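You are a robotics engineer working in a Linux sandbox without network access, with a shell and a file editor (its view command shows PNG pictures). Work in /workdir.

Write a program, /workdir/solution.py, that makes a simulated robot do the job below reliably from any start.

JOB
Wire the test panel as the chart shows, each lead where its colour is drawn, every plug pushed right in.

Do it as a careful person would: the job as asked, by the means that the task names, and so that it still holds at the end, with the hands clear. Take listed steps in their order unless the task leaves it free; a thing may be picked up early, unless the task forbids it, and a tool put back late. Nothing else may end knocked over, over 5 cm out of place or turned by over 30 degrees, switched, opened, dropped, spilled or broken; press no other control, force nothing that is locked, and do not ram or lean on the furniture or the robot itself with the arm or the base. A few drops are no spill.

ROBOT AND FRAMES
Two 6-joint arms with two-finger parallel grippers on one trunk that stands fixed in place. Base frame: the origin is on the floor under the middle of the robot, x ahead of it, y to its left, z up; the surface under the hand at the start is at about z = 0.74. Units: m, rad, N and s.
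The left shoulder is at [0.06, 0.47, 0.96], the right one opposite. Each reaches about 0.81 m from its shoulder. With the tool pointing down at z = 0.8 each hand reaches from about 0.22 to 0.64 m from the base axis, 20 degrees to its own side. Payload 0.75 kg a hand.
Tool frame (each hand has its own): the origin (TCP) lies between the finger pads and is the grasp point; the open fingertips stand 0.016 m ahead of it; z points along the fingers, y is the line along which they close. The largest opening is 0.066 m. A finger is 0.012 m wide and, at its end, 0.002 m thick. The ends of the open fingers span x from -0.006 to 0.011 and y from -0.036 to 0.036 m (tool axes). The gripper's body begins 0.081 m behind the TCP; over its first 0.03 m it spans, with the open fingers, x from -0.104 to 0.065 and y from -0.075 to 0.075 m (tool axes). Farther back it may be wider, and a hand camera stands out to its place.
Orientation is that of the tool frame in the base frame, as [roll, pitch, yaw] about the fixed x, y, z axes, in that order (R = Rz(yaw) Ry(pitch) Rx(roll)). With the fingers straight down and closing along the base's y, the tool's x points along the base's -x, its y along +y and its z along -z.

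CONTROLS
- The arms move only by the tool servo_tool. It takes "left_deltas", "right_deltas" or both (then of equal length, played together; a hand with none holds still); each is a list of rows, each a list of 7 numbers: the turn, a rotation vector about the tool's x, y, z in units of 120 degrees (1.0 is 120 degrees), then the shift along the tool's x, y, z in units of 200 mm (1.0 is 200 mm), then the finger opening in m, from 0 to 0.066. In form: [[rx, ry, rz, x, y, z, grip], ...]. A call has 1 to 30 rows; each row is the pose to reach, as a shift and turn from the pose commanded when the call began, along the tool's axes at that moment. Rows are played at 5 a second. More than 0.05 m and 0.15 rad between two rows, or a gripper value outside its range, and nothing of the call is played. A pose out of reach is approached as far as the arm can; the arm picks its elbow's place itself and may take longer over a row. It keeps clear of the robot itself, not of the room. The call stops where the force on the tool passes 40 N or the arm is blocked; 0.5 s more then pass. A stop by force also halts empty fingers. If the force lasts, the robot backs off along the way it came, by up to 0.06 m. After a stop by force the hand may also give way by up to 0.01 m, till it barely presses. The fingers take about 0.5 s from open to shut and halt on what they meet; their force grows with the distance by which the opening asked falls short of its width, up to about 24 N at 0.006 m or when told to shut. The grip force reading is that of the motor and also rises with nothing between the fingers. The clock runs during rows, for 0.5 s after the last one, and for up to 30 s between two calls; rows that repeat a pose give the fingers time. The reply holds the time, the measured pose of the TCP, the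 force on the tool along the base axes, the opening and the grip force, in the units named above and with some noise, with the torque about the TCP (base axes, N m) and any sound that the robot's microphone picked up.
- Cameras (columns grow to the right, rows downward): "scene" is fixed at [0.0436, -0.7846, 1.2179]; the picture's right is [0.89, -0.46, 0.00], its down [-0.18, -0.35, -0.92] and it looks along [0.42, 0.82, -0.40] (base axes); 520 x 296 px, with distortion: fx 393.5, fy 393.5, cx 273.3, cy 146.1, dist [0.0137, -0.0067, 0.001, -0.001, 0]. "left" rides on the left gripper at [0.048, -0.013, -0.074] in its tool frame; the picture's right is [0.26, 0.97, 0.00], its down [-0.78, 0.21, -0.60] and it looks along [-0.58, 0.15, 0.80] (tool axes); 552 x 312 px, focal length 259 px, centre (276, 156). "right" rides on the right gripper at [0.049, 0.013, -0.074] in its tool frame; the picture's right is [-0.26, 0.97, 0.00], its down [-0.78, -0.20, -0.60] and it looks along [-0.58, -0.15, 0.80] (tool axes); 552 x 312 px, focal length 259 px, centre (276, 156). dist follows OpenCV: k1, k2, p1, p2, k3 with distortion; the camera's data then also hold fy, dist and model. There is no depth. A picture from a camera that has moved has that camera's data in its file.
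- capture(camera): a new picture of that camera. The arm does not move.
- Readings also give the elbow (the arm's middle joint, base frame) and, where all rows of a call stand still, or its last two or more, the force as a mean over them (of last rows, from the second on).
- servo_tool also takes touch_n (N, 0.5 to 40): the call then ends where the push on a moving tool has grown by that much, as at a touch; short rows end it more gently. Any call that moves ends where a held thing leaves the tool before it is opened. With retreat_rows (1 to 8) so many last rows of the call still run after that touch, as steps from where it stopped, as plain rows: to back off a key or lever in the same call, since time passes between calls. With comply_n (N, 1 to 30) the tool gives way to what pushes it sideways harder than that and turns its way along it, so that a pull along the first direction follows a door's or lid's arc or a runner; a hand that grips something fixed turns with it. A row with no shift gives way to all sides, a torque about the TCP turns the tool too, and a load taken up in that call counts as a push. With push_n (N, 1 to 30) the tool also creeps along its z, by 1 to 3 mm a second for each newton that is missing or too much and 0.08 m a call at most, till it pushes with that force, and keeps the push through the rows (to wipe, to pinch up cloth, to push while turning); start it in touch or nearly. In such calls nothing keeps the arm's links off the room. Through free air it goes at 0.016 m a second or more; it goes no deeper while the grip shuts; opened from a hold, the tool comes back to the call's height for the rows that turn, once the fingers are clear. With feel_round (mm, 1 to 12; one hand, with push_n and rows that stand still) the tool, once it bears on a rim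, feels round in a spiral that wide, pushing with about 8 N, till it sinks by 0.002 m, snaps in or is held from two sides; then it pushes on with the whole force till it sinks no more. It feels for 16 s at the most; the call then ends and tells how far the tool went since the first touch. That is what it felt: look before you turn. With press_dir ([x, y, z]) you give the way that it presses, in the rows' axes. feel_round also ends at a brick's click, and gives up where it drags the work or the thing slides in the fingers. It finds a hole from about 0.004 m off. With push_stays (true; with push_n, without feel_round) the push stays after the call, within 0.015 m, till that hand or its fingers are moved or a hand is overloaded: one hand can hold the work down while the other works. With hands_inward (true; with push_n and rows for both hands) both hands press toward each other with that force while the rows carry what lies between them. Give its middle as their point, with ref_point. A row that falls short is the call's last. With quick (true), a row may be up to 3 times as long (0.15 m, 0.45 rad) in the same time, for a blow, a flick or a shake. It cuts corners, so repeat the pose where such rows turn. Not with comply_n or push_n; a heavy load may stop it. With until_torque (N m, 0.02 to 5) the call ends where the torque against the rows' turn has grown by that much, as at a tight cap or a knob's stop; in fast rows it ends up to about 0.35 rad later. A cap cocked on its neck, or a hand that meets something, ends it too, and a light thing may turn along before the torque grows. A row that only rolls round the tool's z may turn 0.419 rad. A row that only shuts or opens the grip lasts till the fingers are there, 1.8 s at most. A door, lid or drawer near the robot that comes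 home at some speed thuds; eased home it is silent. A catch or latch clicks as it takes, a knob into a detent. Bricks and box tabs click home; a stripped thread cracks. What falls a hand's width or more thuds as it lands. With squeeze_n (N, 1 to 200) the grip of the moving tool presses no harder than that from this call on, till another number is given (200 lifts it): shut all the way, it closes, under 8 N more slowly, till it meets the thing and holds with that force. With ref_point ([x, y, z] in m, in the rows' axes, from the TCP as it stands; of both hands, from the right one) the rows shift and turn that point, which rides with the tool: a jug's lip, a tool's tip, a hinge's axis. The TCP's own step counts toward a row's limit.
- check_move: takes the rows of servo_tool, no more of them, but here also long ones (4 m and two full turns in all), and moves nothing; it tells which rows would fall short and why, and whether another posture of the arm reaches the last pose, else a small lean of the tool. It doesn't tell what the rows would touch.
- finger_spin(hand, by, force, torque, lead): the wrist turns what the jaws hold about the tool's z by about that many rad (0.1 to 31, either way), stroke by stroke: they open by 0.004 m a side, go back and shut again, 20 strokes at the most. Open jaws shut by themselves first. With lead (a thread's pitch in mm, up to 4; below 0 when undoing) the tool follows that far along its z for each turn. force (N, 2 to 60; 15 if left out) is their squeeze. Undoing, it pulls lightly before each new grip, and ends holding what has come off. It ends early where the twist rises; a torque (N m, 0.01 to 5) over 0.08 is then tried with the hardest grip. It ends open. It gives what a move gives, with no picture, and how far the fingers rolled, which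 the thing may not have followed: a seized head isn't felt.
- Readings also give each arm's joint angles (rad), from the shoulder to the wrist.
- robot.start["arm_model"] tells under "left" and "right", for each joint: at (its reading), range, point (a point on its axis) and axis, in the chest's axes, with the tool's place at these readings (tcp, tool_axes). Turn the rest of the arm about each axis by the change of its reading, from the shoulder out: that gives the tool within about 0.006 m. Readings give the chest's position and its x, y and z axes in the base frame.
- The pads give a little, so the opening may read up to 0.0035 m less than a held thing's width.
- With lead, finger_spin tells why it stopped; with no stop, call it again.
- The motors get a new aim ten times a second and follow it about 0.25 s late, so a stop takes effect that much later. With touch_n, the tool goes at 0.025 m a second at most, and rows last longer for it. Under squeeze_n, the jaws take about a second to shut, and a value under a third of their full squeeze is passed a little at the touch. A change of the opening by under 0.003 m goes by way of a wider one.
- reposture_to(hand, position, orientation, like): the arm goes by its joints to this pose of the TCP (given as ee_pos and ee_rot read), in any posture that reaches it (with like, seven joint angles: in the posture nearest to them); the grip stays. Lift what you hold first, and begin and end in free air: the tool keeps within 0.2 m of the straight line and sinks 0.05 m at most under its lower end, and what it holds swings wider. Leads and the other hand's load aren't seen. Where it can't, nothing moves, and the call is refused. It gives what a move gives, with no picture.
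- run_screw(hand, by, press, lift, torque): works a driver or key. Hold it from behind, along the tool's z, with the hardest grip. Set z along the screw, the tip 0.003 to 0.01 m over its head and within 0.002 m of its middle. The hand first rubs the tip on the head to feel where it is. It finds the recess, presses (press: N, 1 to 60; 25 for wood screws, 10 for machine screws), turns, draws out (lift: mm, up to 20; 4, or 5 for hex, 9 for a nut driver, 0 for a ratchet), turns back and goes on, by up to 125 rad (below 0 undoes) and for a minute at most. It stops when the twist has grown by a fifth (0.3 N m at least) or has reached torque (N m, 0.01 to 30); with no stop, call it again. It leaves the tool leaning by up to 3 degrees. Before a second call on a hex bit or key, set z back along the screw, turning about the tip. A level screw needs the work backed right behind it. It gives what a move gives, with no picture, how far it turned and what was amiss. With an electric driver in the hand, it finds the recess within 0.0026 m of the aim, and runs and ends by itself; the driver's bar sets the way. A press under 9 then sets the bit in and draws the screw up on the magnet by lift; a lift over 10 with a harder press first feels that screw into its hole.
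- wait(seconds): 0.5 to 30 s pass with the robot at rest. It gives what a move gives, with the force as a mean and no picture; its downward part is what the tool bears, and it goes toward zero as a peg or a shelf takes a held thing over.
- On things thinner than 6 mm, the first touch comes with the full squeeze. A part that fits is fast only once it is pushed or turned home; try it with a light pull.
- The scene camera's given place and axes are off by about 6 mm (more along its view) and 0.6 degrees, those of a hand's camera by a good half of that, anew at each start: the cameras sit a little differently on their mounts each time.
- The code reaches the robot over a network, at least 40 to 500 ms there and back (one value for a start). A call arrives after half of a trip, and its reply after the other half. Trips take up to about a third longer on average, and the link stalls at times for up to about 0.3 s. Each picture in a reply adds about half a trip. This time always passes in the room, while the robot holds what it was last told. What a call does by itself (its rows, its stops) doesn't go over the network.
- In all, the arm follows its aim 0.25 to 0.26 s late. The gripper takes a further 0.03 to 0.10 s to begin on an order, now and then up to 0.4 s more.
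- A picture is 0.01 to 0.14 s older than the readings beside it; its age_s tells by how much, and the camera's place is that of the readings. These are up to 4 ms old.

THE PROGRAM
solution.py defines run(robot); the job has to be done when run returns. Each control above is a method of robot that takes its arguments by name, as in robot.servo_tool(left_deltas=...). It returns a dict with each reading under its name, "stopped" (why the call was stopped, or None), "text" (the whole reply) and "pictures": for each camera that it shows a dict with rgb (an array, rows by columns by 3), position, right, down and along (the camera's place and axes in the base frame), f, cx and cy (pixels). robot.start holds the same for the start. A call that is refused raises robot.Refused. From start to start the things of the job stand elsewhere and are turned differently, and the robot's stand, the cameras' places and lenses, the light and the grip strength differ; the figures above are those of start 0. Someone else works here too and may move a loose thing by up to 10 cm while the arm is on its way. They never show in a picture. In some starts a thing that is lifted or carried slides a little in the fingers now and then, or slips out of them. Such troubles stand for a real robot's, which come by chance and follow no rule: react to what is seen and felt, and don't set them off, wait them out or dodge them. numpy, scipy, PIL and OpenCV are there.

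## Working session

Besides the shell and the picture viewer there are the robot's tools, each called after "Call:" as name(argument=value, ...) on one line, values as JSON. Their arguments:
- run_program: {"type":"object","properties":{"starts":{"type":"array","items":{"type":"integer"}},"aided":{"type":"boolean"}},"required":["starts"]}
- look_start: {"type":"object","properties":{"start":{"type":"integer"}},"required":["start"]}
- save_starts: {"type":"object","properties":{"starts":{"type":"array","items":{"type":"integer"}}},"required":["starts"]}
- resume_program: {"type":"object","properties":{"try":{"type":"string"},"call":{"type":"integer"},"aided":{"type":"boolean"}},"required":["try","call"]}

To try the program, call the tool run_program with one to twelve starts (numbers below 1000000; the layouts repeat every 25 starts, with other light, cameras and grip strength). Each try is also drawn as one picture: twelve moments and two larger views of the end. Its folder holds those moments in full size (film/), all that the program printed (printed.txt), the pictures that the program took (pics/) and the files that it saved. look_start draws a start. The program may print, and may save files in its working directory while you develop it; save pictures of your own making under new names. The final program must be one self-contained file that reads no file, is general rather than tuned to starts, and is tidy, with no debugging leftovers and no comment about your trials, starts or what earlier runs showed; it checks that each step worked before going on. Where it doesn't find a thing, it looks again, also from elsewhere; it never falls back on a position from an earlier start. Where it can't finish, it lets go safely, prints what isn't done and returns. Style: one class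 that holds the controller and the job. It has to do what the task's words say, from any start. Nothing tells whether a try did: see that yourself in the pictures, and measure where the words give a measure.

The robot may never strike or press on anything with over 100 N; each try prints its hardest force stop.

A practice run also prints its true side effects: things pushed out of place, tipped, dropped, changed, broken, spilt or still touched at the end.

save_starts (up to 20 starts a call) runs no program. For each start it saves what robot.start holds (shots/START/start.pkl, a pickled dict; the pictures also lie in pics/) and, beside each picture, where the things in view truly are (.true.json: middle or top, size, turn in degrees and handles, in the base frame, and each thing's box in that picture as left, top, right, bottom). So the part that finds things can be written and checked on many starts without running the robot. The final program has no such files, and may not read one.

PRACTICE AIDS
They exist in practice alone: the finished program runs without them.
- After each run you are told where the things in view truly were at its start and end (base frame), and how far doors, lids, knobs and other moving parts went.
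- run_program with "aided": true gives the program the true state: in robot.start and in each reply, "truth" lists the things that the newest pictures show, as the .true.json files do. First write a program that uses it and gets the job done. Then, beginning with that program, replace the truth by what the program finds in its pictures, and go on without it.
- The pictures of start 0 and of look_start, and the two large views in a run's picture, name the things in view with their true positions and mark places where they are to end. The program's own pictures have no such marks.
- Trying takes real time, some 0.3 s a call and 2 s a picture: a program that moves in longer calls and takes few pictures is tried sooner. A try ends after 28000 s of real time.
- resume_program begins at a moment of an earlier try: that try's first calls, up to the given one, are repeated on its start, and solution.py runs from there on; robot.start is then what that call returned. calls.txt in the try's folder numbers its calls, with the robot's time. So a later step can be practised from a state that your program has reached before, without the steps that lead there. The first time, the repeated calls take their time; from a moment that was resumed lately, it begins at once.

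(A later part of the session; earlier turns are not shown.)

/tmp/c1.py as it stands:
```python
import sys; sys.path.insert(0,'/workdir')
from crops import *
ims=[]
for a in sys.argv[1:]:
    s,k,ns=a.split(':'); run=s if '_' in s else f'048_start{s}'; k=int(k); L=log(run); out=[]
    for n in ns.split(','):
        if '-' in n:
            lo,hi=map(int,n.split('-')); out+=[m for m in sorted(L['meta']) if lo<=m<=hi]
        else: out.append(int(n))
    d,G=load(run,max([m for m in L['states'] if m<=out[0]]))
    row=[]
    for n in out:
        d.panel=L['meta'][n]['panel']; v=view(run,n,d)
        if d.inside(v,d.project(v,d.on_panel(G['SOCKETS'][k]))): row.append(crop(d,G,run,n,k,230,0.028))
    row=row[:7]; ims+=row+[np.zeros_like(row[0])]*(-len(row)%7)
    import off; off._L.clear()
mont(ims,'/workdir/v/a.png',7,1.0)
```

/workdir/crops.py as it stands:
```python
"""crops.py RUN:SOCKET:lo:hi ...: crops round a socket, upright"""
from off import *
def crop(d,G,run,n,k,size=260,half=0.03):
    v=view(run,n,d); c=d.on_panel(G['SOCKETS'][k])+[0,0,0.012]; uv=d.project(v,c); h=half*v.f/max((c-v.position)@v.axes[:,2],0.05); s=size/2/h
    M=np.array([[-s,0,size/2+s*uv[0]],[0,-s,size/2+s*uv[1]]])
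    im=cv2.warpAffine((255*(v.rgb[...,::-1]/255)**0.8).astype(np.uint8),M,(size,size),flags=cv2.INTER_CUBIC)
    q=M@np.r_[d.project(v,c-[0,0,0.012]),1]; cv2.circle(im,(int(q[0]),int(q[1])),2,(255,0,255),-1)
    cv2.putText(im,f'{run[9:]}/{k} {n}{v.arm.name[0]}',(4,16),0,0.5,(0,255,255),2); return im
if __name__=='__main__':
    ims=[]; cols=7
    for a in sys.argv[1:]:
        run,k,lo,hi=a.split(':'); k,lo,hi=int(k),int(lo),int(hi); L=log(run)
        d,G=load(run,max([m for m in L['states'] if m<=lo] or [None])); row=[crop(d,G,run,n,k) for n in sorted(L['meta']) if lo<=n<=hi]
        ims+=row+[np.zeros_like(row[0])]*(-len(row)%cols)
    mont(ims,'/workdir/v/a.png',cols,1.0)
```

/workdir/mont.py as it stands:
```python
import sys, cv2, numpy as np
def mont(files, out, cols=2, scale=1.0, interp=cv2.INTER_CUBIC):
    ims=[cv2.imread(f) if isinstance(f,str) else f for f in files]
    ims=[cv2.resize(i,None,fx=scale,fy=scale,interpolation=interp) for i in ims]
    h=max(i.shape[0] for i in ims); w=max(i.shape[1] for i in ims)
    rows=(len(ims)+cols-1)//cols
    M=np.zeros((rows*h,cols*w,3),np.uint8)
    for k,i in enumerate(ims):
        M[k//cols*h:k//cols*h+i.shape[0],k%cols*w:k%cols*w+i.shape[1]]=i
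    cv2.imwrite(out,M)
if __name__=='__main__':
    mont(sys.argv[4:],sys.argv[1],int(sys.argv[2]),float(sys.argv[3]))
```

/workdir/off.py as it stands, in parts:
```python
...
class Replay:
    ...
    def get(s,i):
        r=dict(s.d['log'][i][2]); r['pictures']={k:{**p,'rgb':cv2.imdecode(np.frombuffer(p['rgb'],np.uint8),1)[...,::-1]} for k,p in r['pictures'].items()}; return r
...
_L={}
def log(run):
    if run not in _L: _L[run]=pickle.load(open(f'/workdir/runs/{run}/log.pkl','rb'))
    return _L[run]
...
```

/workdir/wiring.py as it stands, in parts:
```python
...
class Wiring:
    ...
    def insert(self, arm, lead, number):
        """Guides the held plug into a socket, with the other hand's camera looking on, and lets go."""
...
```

View /workdir/v/a.png

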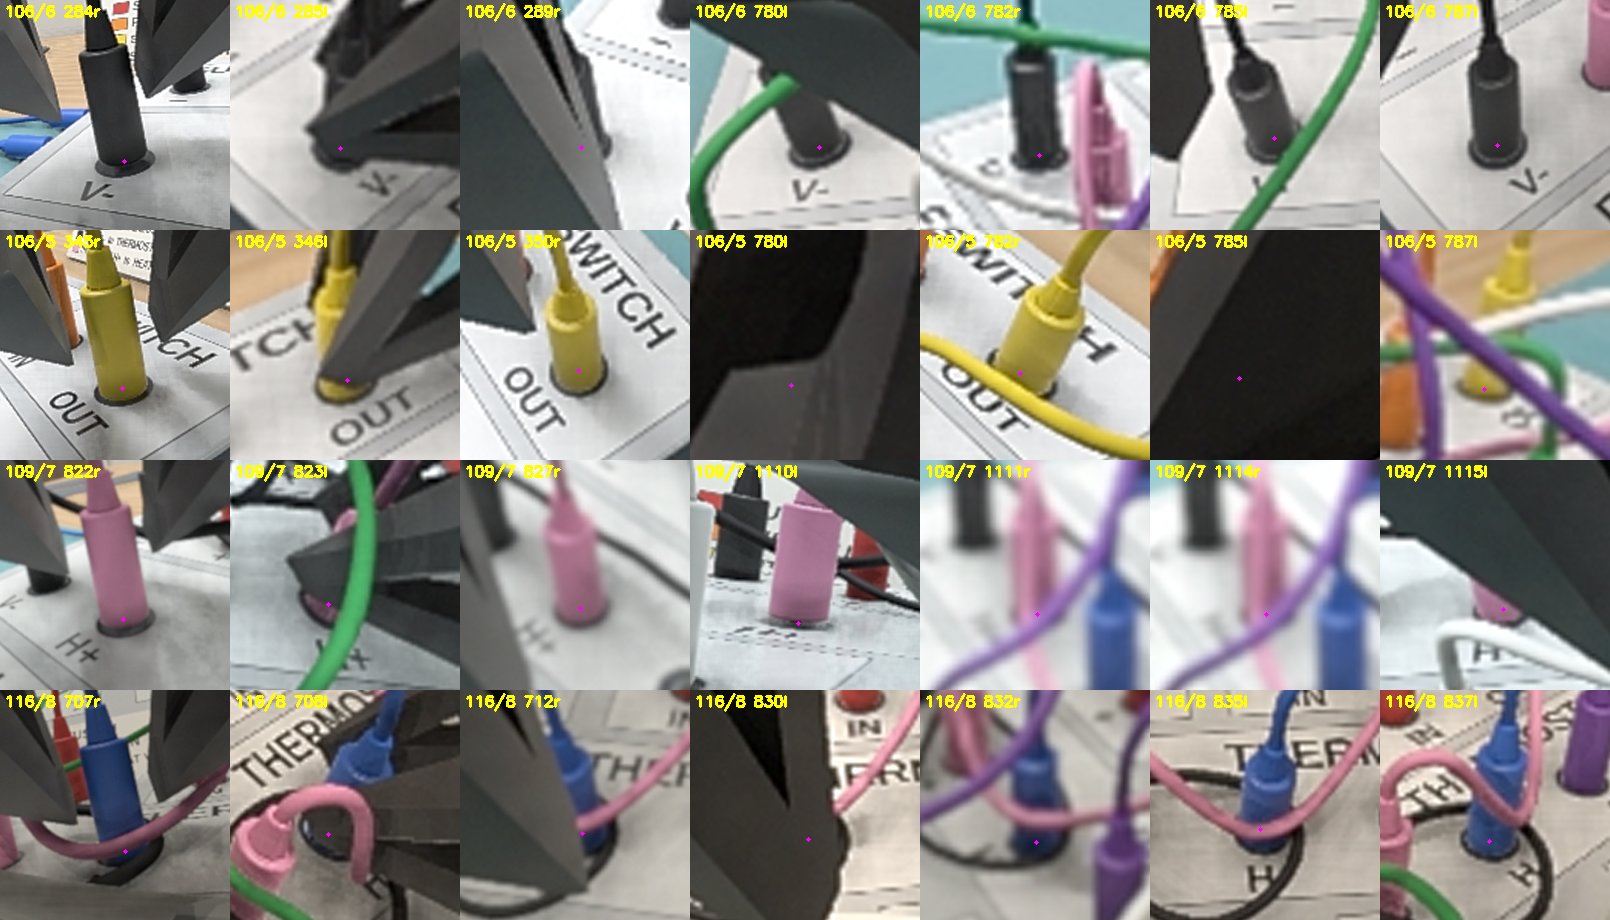

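```bash
cd /workdir; cat > seat.py <<'EOF'
"""seat.py RUN: rise at the seat against the push sequence"""
import sys,glob,re,collections
rows=[]
for f in sorted(glob.glob(f'/workdir/runs/{sys.argv[1]}_start*/notes.txt')):
    s=re.search(r'start(\d+)',f).group(1); cur=[]
    for l in open(f):
        w=l.split()
        if len(w)<4 or not w[0].isdigit(): continue
        t=' '.join(w[3:])
        if w[3]=='insert': name=f'{s}/{w[4]}{w[5][0]}'
        if w[3]=='hover': cur=[]; at=None; sc=None
        if w[3]=='push':
            g=re.findall(r'\[([^]]*)\]',t); v=[float(x) for x in g[0].split()]; F=[float(x) for x in g[1].split(',')]
            cur.append('%s:%.1f/%.0f'%(w[4],v[2],F[2]))
            if at=='?': at=w[4]+('c' if sc!=w[0] else '')
        if 'heard: snap' in t: cur.append('S'); at='?'; sc=w[0]
        if w[3]=='SEAT' and cur:
            rows.append((float(w[7]),float(w[9]),at,w[0],name,' '.join(cur))); cur=[]
by=collections.defaultdict(collections.Counter)
for r in rows: by[r[2]][r[0]]+=1
for k,c in by.items(): print(k,sorted(c.items()))
for r in sorted(rows,key=lambda r:-r[0]):
    if r[0]>=float(sys.argv[2]) or r[2] is None: print(*r)
EOF
python seat.py 048 0.5; awk '$4=="insert"{on=($5==8)} $4=="MARK"{on=0} on && ($4=="push"||/heard/||$4=="pull")' runs/042_start34/notes.txt | cut -c1-100; grep -n "pulled\|heard" runs/047_start34/notes.txt | cut -c1-120
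```

```text
7 [(-1.0, 22), (-0.75, 36), (-0.5, 40), (-0.25, 23), (0.0, 10), (0.25, 17), (0.5, 7), (0.75, 5), (1.0, 3), (1.75, 2), (2.5, 1), (2.75, 1), (3.25, 1)]
3 [(-1.0, 1), (-0.75, 9), (-0.5, 12), (-0.25, 4), (0.0, 5), (0.25, 4), (0.5, 1)]
11c [(-1.0, 1), (-0.75, 5), (-0.5, 3), (-0.25, 1), (0.0, 2), (0.25, 1), (0.5, 2), (0.75, 2), (1.75, 1), (2.0, 1), (2.75, 1)]
14c [(1.25, 1)]
3.25 0.7268 7 589 114/11l 0:-8.5/7 3:-10.8/13 S 7:-15.2/19 11:-15.2/12
2.75 2.517 7 506 106/7r 0:-5.0/8 3:-10.8/10 S 7:-16.0/16 11:-15.9/12
2.75 8.055 11c 744 109/7r 0:-6.3/0 3:-11.1/11 7:-11.1/8 S 11:-16.7/13
2.5 3.812 7 760 104/8l 0:-8.4/6 3:-11.1/12 S 7:-14.0/17 11:-13.6/11
2.0 5.486 11c 1030 109/9r 0:-8.6/5 3:-13.0/14 7:-13.3/17 S 11:-14.3/13
1.75 1.715 7 812 104/8l 0:-9.1/8 3:-12.9/12 S 7:-13.7/21 11:-13.6/22
1.75 3.348 11c 285 106/6r 0:-6.6/5 3:-11.2/10 7:-11.0/8 S 11:-15.9/13
1.75 5.668 7 781 123/15l 0:-9.5/8 3:-12.4/13 S 7:-13.8/21 11:-13.7/27
1.25 -5.706 14c 674 104/10r 0:-4.1/6 3:-9.0/10 7:-9.3/18 11:-11.3/22 S 14:-14.9/12
1.0 -4.186 7 594 104/14r 0:-9.5/5 3:-11.7/13 S 7:-16.6/12 11:-17.7/13
1.0 -0.3795 7 823 109/7r 0:-9.4/4 3:-10.1/8 S 7:-15.3/15 11:-15.3/15
1.0 -2.141 7 205 116/1l 0:-9.1/9 3:-11.7/14 S 7:-15.7/18 11:-15.7/15
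0.75 -6.636 7 456 102/11r 0:-9.0/6 3:-11.7/14 S 7:-16.1/20 11:-16.1/15
0.75 -3.355 7 477 108/11r 0:-9.4/6 3:-11.6/14 S 7:-16.1/16 11:-16.2/18
0.75 -5.611 11c 617 114/14r 0:-4.3/-2 3:-8.8/2 7:-8.9/7 S 11:-16.6/6
0.75 -3.569 7 449 116/11r 0:-9.7/7 3:-13.6/10 S 7:-15.8/19 11:-15.8/19
0.75 -6.213 7 708 116/8r 0:-7.1/8 3:-9.9/10 S 7:-15.3/16 11:-15.2/9
0.75 -5.04 7 760 119/7r 0:-9.4/8 3:-11.5/13 S 7:-15.7/17 11:-16.0/21
0.75 -4.25 11c 671 121/14r 0:-4.3/8 3:-10.2/8 7:-10.6/5 S 11:-16.5/8
0.5 -8.907 7 266 100/0l 0:-8.1/6 3:-11.3/14 S 7:-15.3/15 11:-15.3/8
0.5 -1.916 7 315 103/3l 0:-5.1/8 3:-9.3/8 S 7:-16.2/11 11:-16.1/7
0.5 -8.787 11c 892 103/10l 0:-9.1/6 3:-10.8/13 7:-5.1/6 S 11:-15.4/9
0.5 -6.302 11c 346 106/5r 0:-7.7/10 3:-9.9/15 7:-10.1/22 S 11:-14.1/25
0.5 -0.6985 7 324 109/1l 0:-8.3/7 3:-11.3/14 S 7:-15.3/21 11:-15.4/21
0.5 -4.923 3 99 116/0l 0:-7.8/6 S 3:-14.2/10 7:-15.0/21 11:-15.0/26
0.5 -8.661 7 623 119/6r 0:-7.0/6 3:-10.8/12 S 7:-15.4/18 11:-15.4/10
0.5 -5.586 7 680 119/11r 0:-9.9/6 3:-12.5/12 S 7:-16.7/17 11:-16.7/10
0.5 -8.932 7 182 123/3l 0:-9.3/6 3:-12.7/11 S 7:-15.6/19 11:-15.5/15
0.5 -6.62 7 671 123/8r 0:-8.8/8 3:-12.3/12 S 7:-16.4/18 11:-16.4/12
 665  1508  2750 push 0 [-0.3 -0 -7.7] [-3.4, -2.5, 6.6]
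 666  1510  2757 push 3 [-0.7 0.5 -11.5] [-7.4, -13.3, 14.3]
 668  1512  2765 push 7 [0.5 0.6 -13.2] [-4.6, -2.7, 21.0]
 669  1516  2784 REPLY heard: snap
 670  1518  2788 push 11 [1 1.2 -14.5] [3.7, 7.2, 13.4]
95: 845  1904   468 REPLY heard: snap
124: 872  1940   542 REPLY heard: snap
245: 921  2016   682 pulled 15 [4.7 -5.7 20.4] [-0.1, 1.2, -6.7]
248: 922  2024   706 REPLY heard: pop
287: 959  2070   915 REPLY heard: snap
```

```bash
cd /workdir; cat > /tmp/rel.py <<'EOF'
import sys; sys.path.insert(0,'/workdir')
from off import *
import off
for s in sys.argv[1:]:
    run=f'048_start{s}'; L=log(run); seen=set()
    for l in open(f'/workdir/runs/{run}/notes.txt'):
        w=l.split()
        if len(w)>4 and w[3]=='push': pend=True
        if len(w)>4 and w[3]=='SEAT' and pend:
            pend=False; n=int(w[0]); h=w[5]; out=[]; z0=None
            for m in range(n-7,n-1):
                name,a,r=L['log'][m-1]
                if name=='capture' or isinstance(r,tuple): continue
                p=np.array(r[h+'_ee_pos']); z0=p if z0 is None else z0
                out.append('%s%5.1f/%3.0f(%2.0f)'%('S' if 'snap' in str(r.get('heard')) else ' ',1000*(p-z0)[2],r[h+'_ft_force'][2],np.hypot(*r[h+'_ft_force'][:2])))
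            print(s,'%2s'%w[4],h[0],'%5s'%w[7],' '.join(out[-5:]))
    off._L.clear()
EOF
python /tmp/rel.py 106 109; python /tmp/c1.py 109:7:737,743,744 104:8:759,760,811,812,816,1225-1235 109:9:1029,1030,1100-1126 123:15:780,781,820-847
```

```text
106  1 l -0.75    0.0/ 11( 9) S -3.0/ 17(12)   -3.0/ 12( 2)   -2.6/ -5( 3)   -2.5/ -4( 2)
106  2 r -0.75    0.0/ 12( 4) S -4.0/ 17(17)   -4.0/ 14( 4)   -3.6/ -5( 7)   -3.5/ -5( 5)
106  3 l -0.75    0.0/  9( 3) S -4.0/ 16( 8)   -4.0/ 17(10)   -3.6/ -3( 3)   -3.1/ -4( 1)
106  4 r -0.75    0.0/ 12(14) S -4.3/ 13( 1)   -4.2/  9( 7)   -4.0/ -9( 9)   -3.7/ -5( 5)
106  0 l -0.75 S  0.0/ 14(16)   -0.3/ 23(20)   -0.7/ 27(21)   -0.1/ -7( 2)    1.2/ -5( 4)
106  6 r  1.75    0.0/  8(11) S -4.3/  8(13)   -4.5/ 13( 7)   -3.2/ -4(15)    3.8/ -0( 6)
106  5 r   0.5    0.0/ 22(17) S -3.6/ 10( 5)   -3.9/ 25(20)   -3.3/ -7( 3)   -3.2/ -5( 2)
106 12 l  -0.5    0.0/ 10( 1) S -6.4/ 12( 4)   -6.3/  7(14)   -6.2/ -5( 4)   -6.2/ -3( 0)
106 11 r    -1    0.0/ 13( 9) S -4.1/ 18( 4)   -3.9/ 11( 6)   -3.6/-10( 7)   -1.7/ -6( 5)
106 14 l    -1    0.0/ 13(10) S -4.2/ 16( 6)   -4.1/  5( 8)   -3.9/-10( 4)   -1.1/ -6( 3)
106  7 r  2.75    0.0/ 10( 5) S -5.2/ 16(11)   -5.1/ 12(13)   -4.8/ -9( 8)   -3.8/ -5(12)
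106 16 l    -1    0.0/ 11(11) S -2.7/ 19( 5)   -2.5/ 10( 4)   -2.3/ -7( 5)   -1.7/ -4( 5)
106 10 r -0.75    0.0/ 12( 7) S -4.1/ 16( 8)   -4.1/ 12( 4)   -3.8/ -7( 7)   -3.5/ -5( 1)
106 13 l -0.25    0.0/  9( 7) S -2.5/ 17( 6)   -2.4/ 17( 7)   -1.6/-13( 7)   -1.5/  0( 1)
106  8 r    -1    0.0/ 12( 4) S -4.6/ 16( 4)   -4.6/ 10(10)   -4.1/ -6( 4)   -3.8/ -3( 1)
106 17 l -0.75    0.0/ 12(16) S -4.3/ 14( 6)   -4.2/ 12( 7)   -3.9/ -8( 6)   -3.3/ -5( 5)
106  9 r -0.75    0.0/ 12( 6) S -4.0/ 19(16)   -4.0/ 15( 3)   -3.7/ -6( 3)   -3.4/ -4( 2)
106 15 l  -0.5    0.0/ 12( 8) S -4.3/ 17( 5)   -4.2/  8( 5)   -3.8/ -8( 7)   -3.3/ -6( 3)
109  0 l -0.25 S  0.0/ 12(15)   -0.9/ 17( 5)   -0.9/ 16( 2)   -0.8/ -4( 2)    0.3/ -5( 5)
109  0 l  -0.5    0.0/ 12( 9) S -4.3/ 16( 9)   -4.3/ 14( 2)   -4.0/-10( 8)   -0.4/ -6( 6)
109  6 l -0.75    0.0/ 11( 4) S -3.9/ 15( 8)   -4.0/ 22( 2)   -3.9/-13(11)   -0.5/ -5( 6)
109  1 l   0.5    0.0/ 14(14) S -4.0/ 21(14)   -4.1/ 21(11)   -3.8/ -6( 5)   -2.2/ -4( 6)
109  2 r -0.25    0.0/ 11(10) S -4.5/ 17( 7)   -4.5/ 21(17)   -4.0/ -3( 7)    1.6/ -0( 6)
109  3 l  -0.5    0.0/ 12(13) S -4.3/ 15( 9)   -4.3/ 21(12)   -4.1/ -6( 7)   -3.9/ -5( 2)
109  4 r  -0.5 S  0.0/ 11(15)   -0.1/ 13( 2)   -0.2/ 19(12)    0.2/ -3( 2)    1.5/ -3( 5)
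109  5 r  0.25    0.0/ 12( 3) S -1.6/ 14( 3)   -1.6/ 14( 2)   -1.4/ -7( 3)    0.4/ -3( 3)
109 12 l  -0.5 S  0.0/ 11( 7)   -1.9/ 21( 7)   -1.9/ 18( 9)   -1.7/ -3( 2)   -1.6/ -2( 4)
109 11 r  -0.5    0.0/ 12( 8) S -4.0/ 19(10)   -3.8/ 11( 4)   -3.6/ -4( 1)   -2.1/ -4( 3)
109 14 l  0.25 S  0.0/ 10( 9)   -1.5/ 17( 7)   -1.6/ 22(13)   -1.2/-14(10)    3.6/ -5( 5)
109 10 r -0.25    0.0/ 11( 4) S -7.0/ 15( 2)   -7.1/ 11( 1)   -6.9/ -8( 6)   -5.8/ -5(10)
109 13 l -0.25    0.0/ 10( 5) S -2.7/ 17( 9)   -2.8/ 23( 8)   -2.5/-13( 9)    1.3/ -4( 2)
109  7 r  2.75    0.0/  8( 5) S -5.8/ 10(14)   -5.9/ 13(12)   -2.8/ -5(20)    0.2/ -1( 0)
109  7 r     1    0.0/  8(19) S -5.2/ 15( 3)   -5.2/ 15( 4)   -3.3/ -6(18)    1.1/ -0( 3)
109 16 l  -0.5    0.0/ 10( 3) S -2.1/ 18(11)   -2.1/ 18( 7)   -2.0/ -4( 1)   -2.0/ -4( 1)
109  8 r -0.75 S  0.0/ 11( 8)   -0.4/  9( 1)   -0.9/ 16(11)   -0.5/ -6( 2)   -0.3/ -2( 1)
109 17 l  -0.5    0.0/ 11(10) S -5.0/ 19( 9)   -5.0/ 20(13)   -4.9/ -2( 4)   -4.4/ -3( 4)
109  9 r     2    0.0/ 17(16) S -1.1/ 11( 8)   -1.1/ 13( 5)   -0.8/ -4( 7)    0.9/ -4( 9)
109  9 r -0.25    0.0/ 12( 5) S -4.1/ 15( 7)   -4.0/ 11( 9)   -3.8/ -3( 6)   -2.2/ -1( 4)
109 15 l  0.25    0.0/ 10( 6) S -2.2/ 18( 9)   -2.2/ 23(14)   -1.9/ -9( 6)    1.2/ -5( 4)Traceback (most recent call last):
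  File "/tmp/c1.py", line 13, in <module>
    d.panel=L['meta'][n]['panel']; v=view(run,n,d)
            ~~~~~~~~~^^^
KeyError: 737
```

View /workdir/v/a.png

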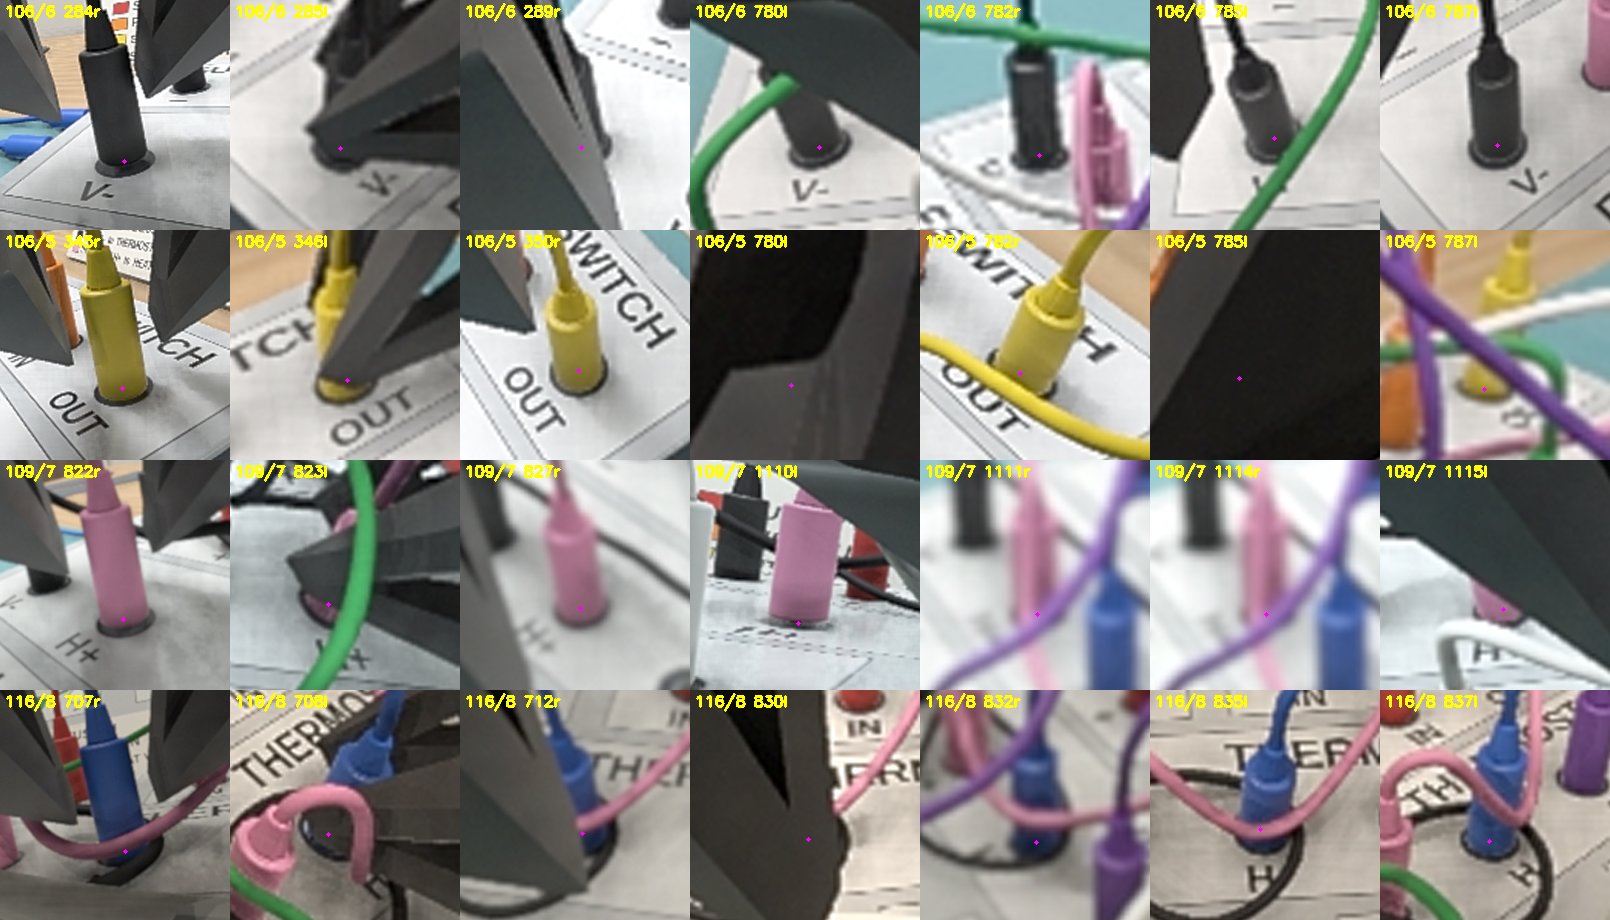

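```bash
cd /workdir; cp /tmp/c1.py c1.py; python c1.py 104:8:759-760,811-816,1225-1235 104:10:673-678,1040-1056 114:11:588-593,965-979 123:15:780-781,810-847; sed -n '/^ 760 .*PROUD/,/^ 915/p' runs/048_start104/notes.txt | grep -v " fix \| few \| skim \| hold " | cut -c1-5,18-150 | head -70
```

```text
 760 PROUD
 762 REPLY heard: pop
 763 pulled 15 [7.1 -5.8 22.1] [1.1, -2.4, -5.6]
 794 stereo [24.5 -0.2 29] 49.41 [0.532 0.4073] moved [-0.406 0.1745 0.9896]
 800 hover [1.1 -0.4 1.9] 0.8314 1.25
 801 dip [1.218 0.0581 -0.3593] [-5.8, 4.9, 8.7]
 802 rub [-0.6 -0 -3.7] [4.2, -9.0, -3.4]
 803 dip [-0.5 0.1 -3.7] [-1.8, 1.2, 5.1]
 805 push 0 [-0.6 -0.2 -9.1] [-10.5, 10.2, 7.9]
 806 push 3 [-0 -0.6 -12.9] [-8.6, 6.7, 11.8]
 807 REPLY heard: snap
 807 push 7 [1.2 -0 -13.7] [-6.5, 3.3, 20.9]
 808 push 11 [1.5 0 -13.6] [-4.5, -0.5, 21.5]
 812 SEAT 8 left True 1.75 18.93 1.715
 812 SEAT 8 right True -0.75 11.64 -2.479
 813 withdraw left 1 1 [-0.0567 -0.0051 0.0485] [0.1718 0.0164 -0.985]
 815 tug 0.1607
 816 SEAT 8 left True 3.25 24.26 4.504
 818 tug 0.1461
 818 MARK (8, 17)
 818 insert 17 right 20
 823 stereo [23.1 -0.3 35.9] 40.93 [0.4703 0.4345] moved [-0.9 -0.3 2.9]
 827 hover [0.6 0.7 2.6] 0.2823 0.95
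 828 dip [-0.8 -0.5 -4.7] [-2.9, -4.1, 4.6]
 830 push 0 [-0.1 -0 -8.8] [-2.6, -1.0, 6.9]
 831 push 3 [0.2 -0.1 -11.9] [-3.4, -3.7, 12.1]
 832 REPLY heard: snap
 832 push 7 [0.3 -0.2 -15.9] [-8.8, -11.2, 19.2]
 833 push 11 [0.2 -0 -15.9] [1.2, 3.4, 11.4]
 837 SEAT 17 right True 0.25 15.9 -4.883
 837 SEAT 17 left True -1 13.8 -2.062
 838 withdraw right 1 1 [-0.0467 -0.0183 0.0573] [0.1576 0.0573 -0.9858]
 840 tug 0.1865
 841 SEAT 17 right True 1 21.02 -0.5534
 843 tug 0.2806
 843 MARK (8, 17)
 854 REPLY heard: pop
 855 pulled 15 [11 -11 27.4] [5.4, -8.5, -3.1]
 855 MARK (8, 17)
 855 insert 8 left 5
 887 stereo [24.4 -0.4 28.2] 47.68 [0.5085 0.4122] moved [-0.7587 0.0387 1.447]
 892 hover [1.2 -0.2 3.2] 0.8359 1.1
 893 dip [-0.2 -0.4 -3.5] [-2.7, 3.9, 3.9]
 895 push 0 [-0.5 -0.1 -8.8] [-3.8, 1.7, 6.3]
 896 push 3 [-0 -0.4 -12.3] [-9.2, 9.0, 12.2]
 897 REPLY heard: snap
 897 push 7 [2.1 -0.1 -15.4] [-6.3, 7.3, 17.3]
 898 push 11 [2 0.1 -15.3] [2.3, -3.2, 12.3]
 902 SEAT 8 left True 0.25 20.28 -7.583
 902 SEAT 8 right True -1 10.95 -2.357
 903 withdraw left 1 1 [-0.0553 -0.0042 0.0504] [0.1719 0.0145 -0.985]
 904 REPLY heard: pop
 905 PANEL MOVED [-0.025 -0.0162 0 0.1962] 14
 905 tug 40.51
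 905 HOOKED
 909 withdraw left 1 1 [-0.0147 -0.0006 0.0134] [0.1719 0.0137 -0.985]
 911 tug 0.08607
 912 SEAT 8 left True -1 14.39 -2.336
 914 tug 0.1408
 914 MARK (8, 17)
 914 share {9: 'right', 15: 'left'}
 919 found [([0.447, 0.281, 0.758], [0.08, 0.99, -0.12], [0.81, 0.81], [0.51, 0.46]), ([0.407, 0.281, 0.758], [0.04, 1.0, -0.07], [0.8, 0.
 919 flat -1.271 -0.1239 0.8113 [0.5146 0.4581] 0.7947 [0.5217 0.3003]
 919 flat -1.766 -0.07235 0.8096 [0.5016 0.6704] 0.7928 [0.3961 0.5256]
 919 pick (9, 15) left 0.6163 48 [-0.0203 -0.6689 -0.7431]
 922 flat -4.235 -0.02221 0.8416 [0.6538] 0.8427 [0.441]
 922 plug [0.4463 0.2777 0.7565] [0.0015 1 -0] [0.441] 0.8427 [0 0 0] miss [-16.5 -0.9 38.8]
 924 flat 0.39 -0.05274 0.8594 [0.6021] 0.853 [0.539]
 924 plug [0.446 0.2776 0.7565] [0.0009 1 -0] [0.539] 0.853 [-0.3749 -0.0507 -0.0196] miss [-6.9 -1 11.8]
 926 flat -1.052 -0.03819 0.8515 [0.7109] 0.8481 [0.5991]
```

View /workdir/v/a.png

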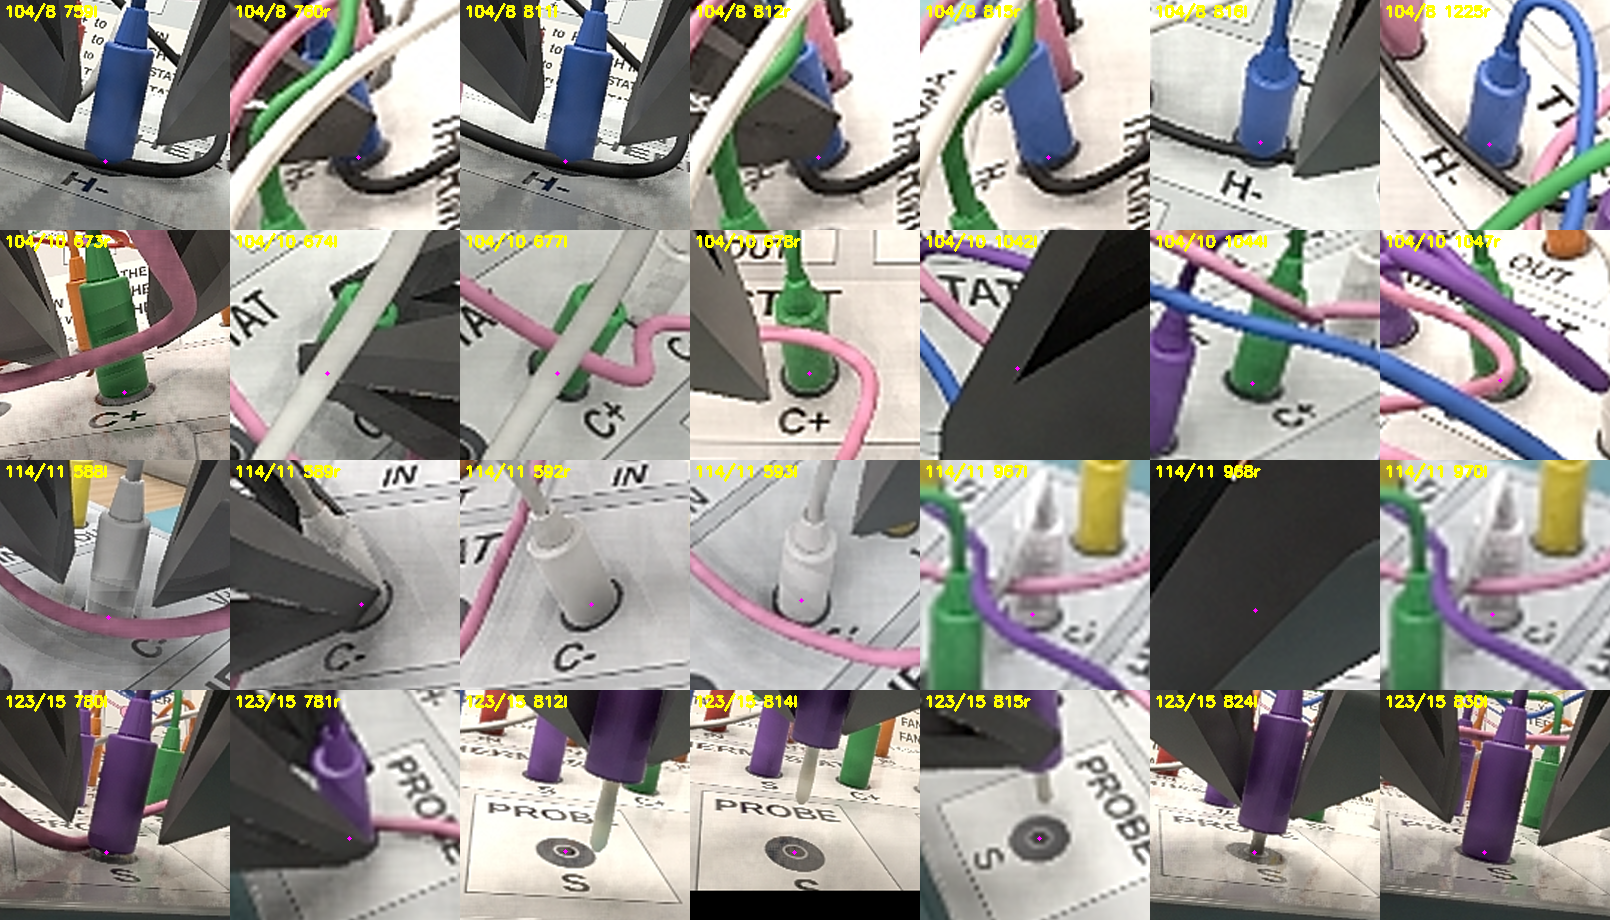

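```bash
cd /workdir; ls runs/048_start104 runs/048_start104/film; ls runs/048_start104/pics | tail -5; python off.py 048_start104 4 0.72 846-855 901-914
```

```text
runs/048_start104:
calls.txt
film
film.png
log.pkl
notes.txt
pics
printed.txt
solution.py

runs/048_start104/film:
00_0s.png
01_52s.png
02_128s.png
03_214s.png
04_347s.png
05_535s.png
06_823s.png
07_1017s.png
08_1254s.png
09_1551s.png
10_1838s.png
11_2102s.png
991_left.png
996_right.json
996_right.png
998_right.json
998_right.png
```

View /workdir/v/a.png

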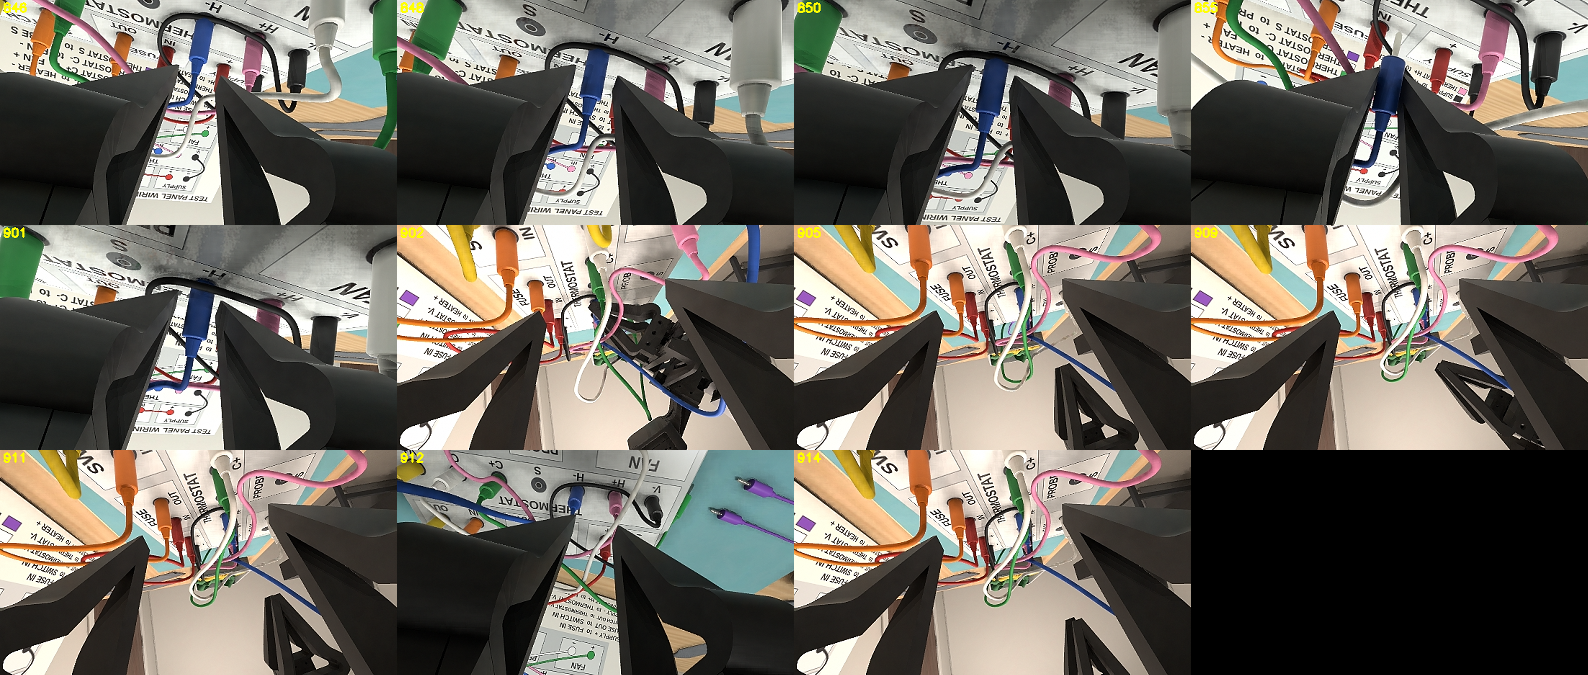

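```bash
cd /workdir; f() { awk -v a=$2 -v b=$3 '$1>=a && $1<=b' runs/048_start$1/notes.txt | grep -v " fix \| few \| skim \| flat \| tug \| SEAT \| withdraw " | cut -c1-5,18-${4:-150}; }; f 103 106 160 170; echo; f 109 100 146 170; python off.py 048_start103 4 0.72 108-147
```

```text
 110 MARK (5, 12)
 110 lay left 3.244 [0.449 0.0431 0.8002] [-0.3545 -0.935 0] [0.1828 -0.1832 -0.9659] [-0.3174 -0.8371 0.4455] 90
 118 MARK (5, 12)
 122 found [([0.469, 0.05, 0.802], [0.73, -0.68, -0.07], [0.71, 0.72], [0.55, 0.46])]
 122 pick (5, 12) left 8.521 105 [0.1883 -0.1776 -0.9659]
 124 plug [0.4691 0.049 0.8002] [0.7443 -0.6678 0.0001] [0.4746] 0.5531 [0 0 0] miss [7 0.7 46.8]
 126 plug [0.4692 0.049 0.8002] [0.7418 -0.6706 0.0001] [0.3884] 0.522 [0.096 -0.0333 0.0354] miss [0 -1.1 13.3]
 128 plug [0.469 0.049 0.8003] [0.7387 -0.6741 0.0002] [0.3014] 0.5032 [-0.2052 0.031 0.0406] miss [2.5 0.9 2.1]
 131 hold left [34.7 0.2 4.3] 105 [0.4474] 0.7357 was [34.2 0 4.3] 105.3 0.7417 1.868
 131 MARK (5, 12)
 131 lay left 3.071 [0.4406 -0.072 0.8002] [0.2745 -0.9616 0] [0.2934 -0.4049 -0.866] [0.2672 -0.9361 0.2285] 90
 138 MARK (5, 12)
 143 found [([0.433, -0.068, 0.8], [0.81, -0.58, 0.0], [0.81, 0.8], [0.63, 0.52]), ([0.53, -0.13, 0.821], [-0.02, 0.01, 1.0], [0.15, 0.91], [0.61]), ([0.521, 
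 143 pick (5, 12) right 0.9796 48 [0.6649 -0.3626 -0.653]
 145 lost [0.5494 -0.1404 0.8002] 0.5047 [0.2172]
 145 TROUBLE a plug is not where it was seen
 153 MARK (5, 12)
 157 found [([0.434, -0.068, 0.806], [0.79, -0.58, -0.19], [0.69, 0.84], [0.33, 0.67])]
 157 pick (5, 12) right 2.281 55 [-0.4684 0.331 -0.8192]
 159 plug [0.433 -0.0679 0.8002] [0.8129 -0.5824 0] [0.5286] 0.6558 [0 0 0] miss [-13.6 0.2 41.8]

 105 MARK (0, 6)
 105 lay right 3.335 [0.3904 0.002 0.7968] [0.2869 0.958 0] [0 0 -1] [0.2088 0.6973 0.6857] 90
 113 MARK (0, 6)
 118 found [([0.416, -0.021, 0.798], [0.98, -0.17, 0.13], [0.97, 0.98], [0.62, 0.66])]
 118 pick (0, 6) right 8.33 90 [0 -0 -1]
 121 plug [0.4176 -0.0216 0.7967] [0.982 -0.189 -0] [0.4335] 0.8384 [0 0 0] miss [-0.9 2 41.7]
 123 plug [0.4182 -0.0218 0.7967] [0.9817 -0.1904 -0] [0.3878] 0.7942 [0.5761 -0.2473 -0.0006] miss [-1.2 0.3 14.4]
 125 plug [0.4179 -0.0219 0.7968] [0.9808 -0.1949 0] [0.3968] 0.707 [-0.2786 -0.1146 0.0387] miss [0.5862 0.7901 0.7984]
 128 hold right [33.3 -0.1 10.8] 90.07 [0.4777] 0.8816 was [33.3 0 10.8] 89.91 0.8303 0.3748
 128 MARK (0, 6)
 128 lay right 3.132 [0.4181 0.04 0.7968] [0.2744 0.9616 0] [0.1521 0.2094 -0.9659] [0.2661 0.9328 0.2429] 90
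 135 MARK (0, 6)
 140 found [([0.429, 0.005, 0.801], [0.97, -0.08, 0.21], [0.87, 0.92], [0.47, 0.33]), ([0.444, 0.002, 0.801], [-0.88, 0.32, 0.36], [0.56, 0.66], [0.3, 0.33]),
 140 pick (0, 6) left 0.6912 48 [0.3388 -0.1224 -0.9328]
 143 lost [0.4345 0.0036 0.7968] 0.5359 [0.2104]
 143 TROUBLE a plug is not where it was seen
```

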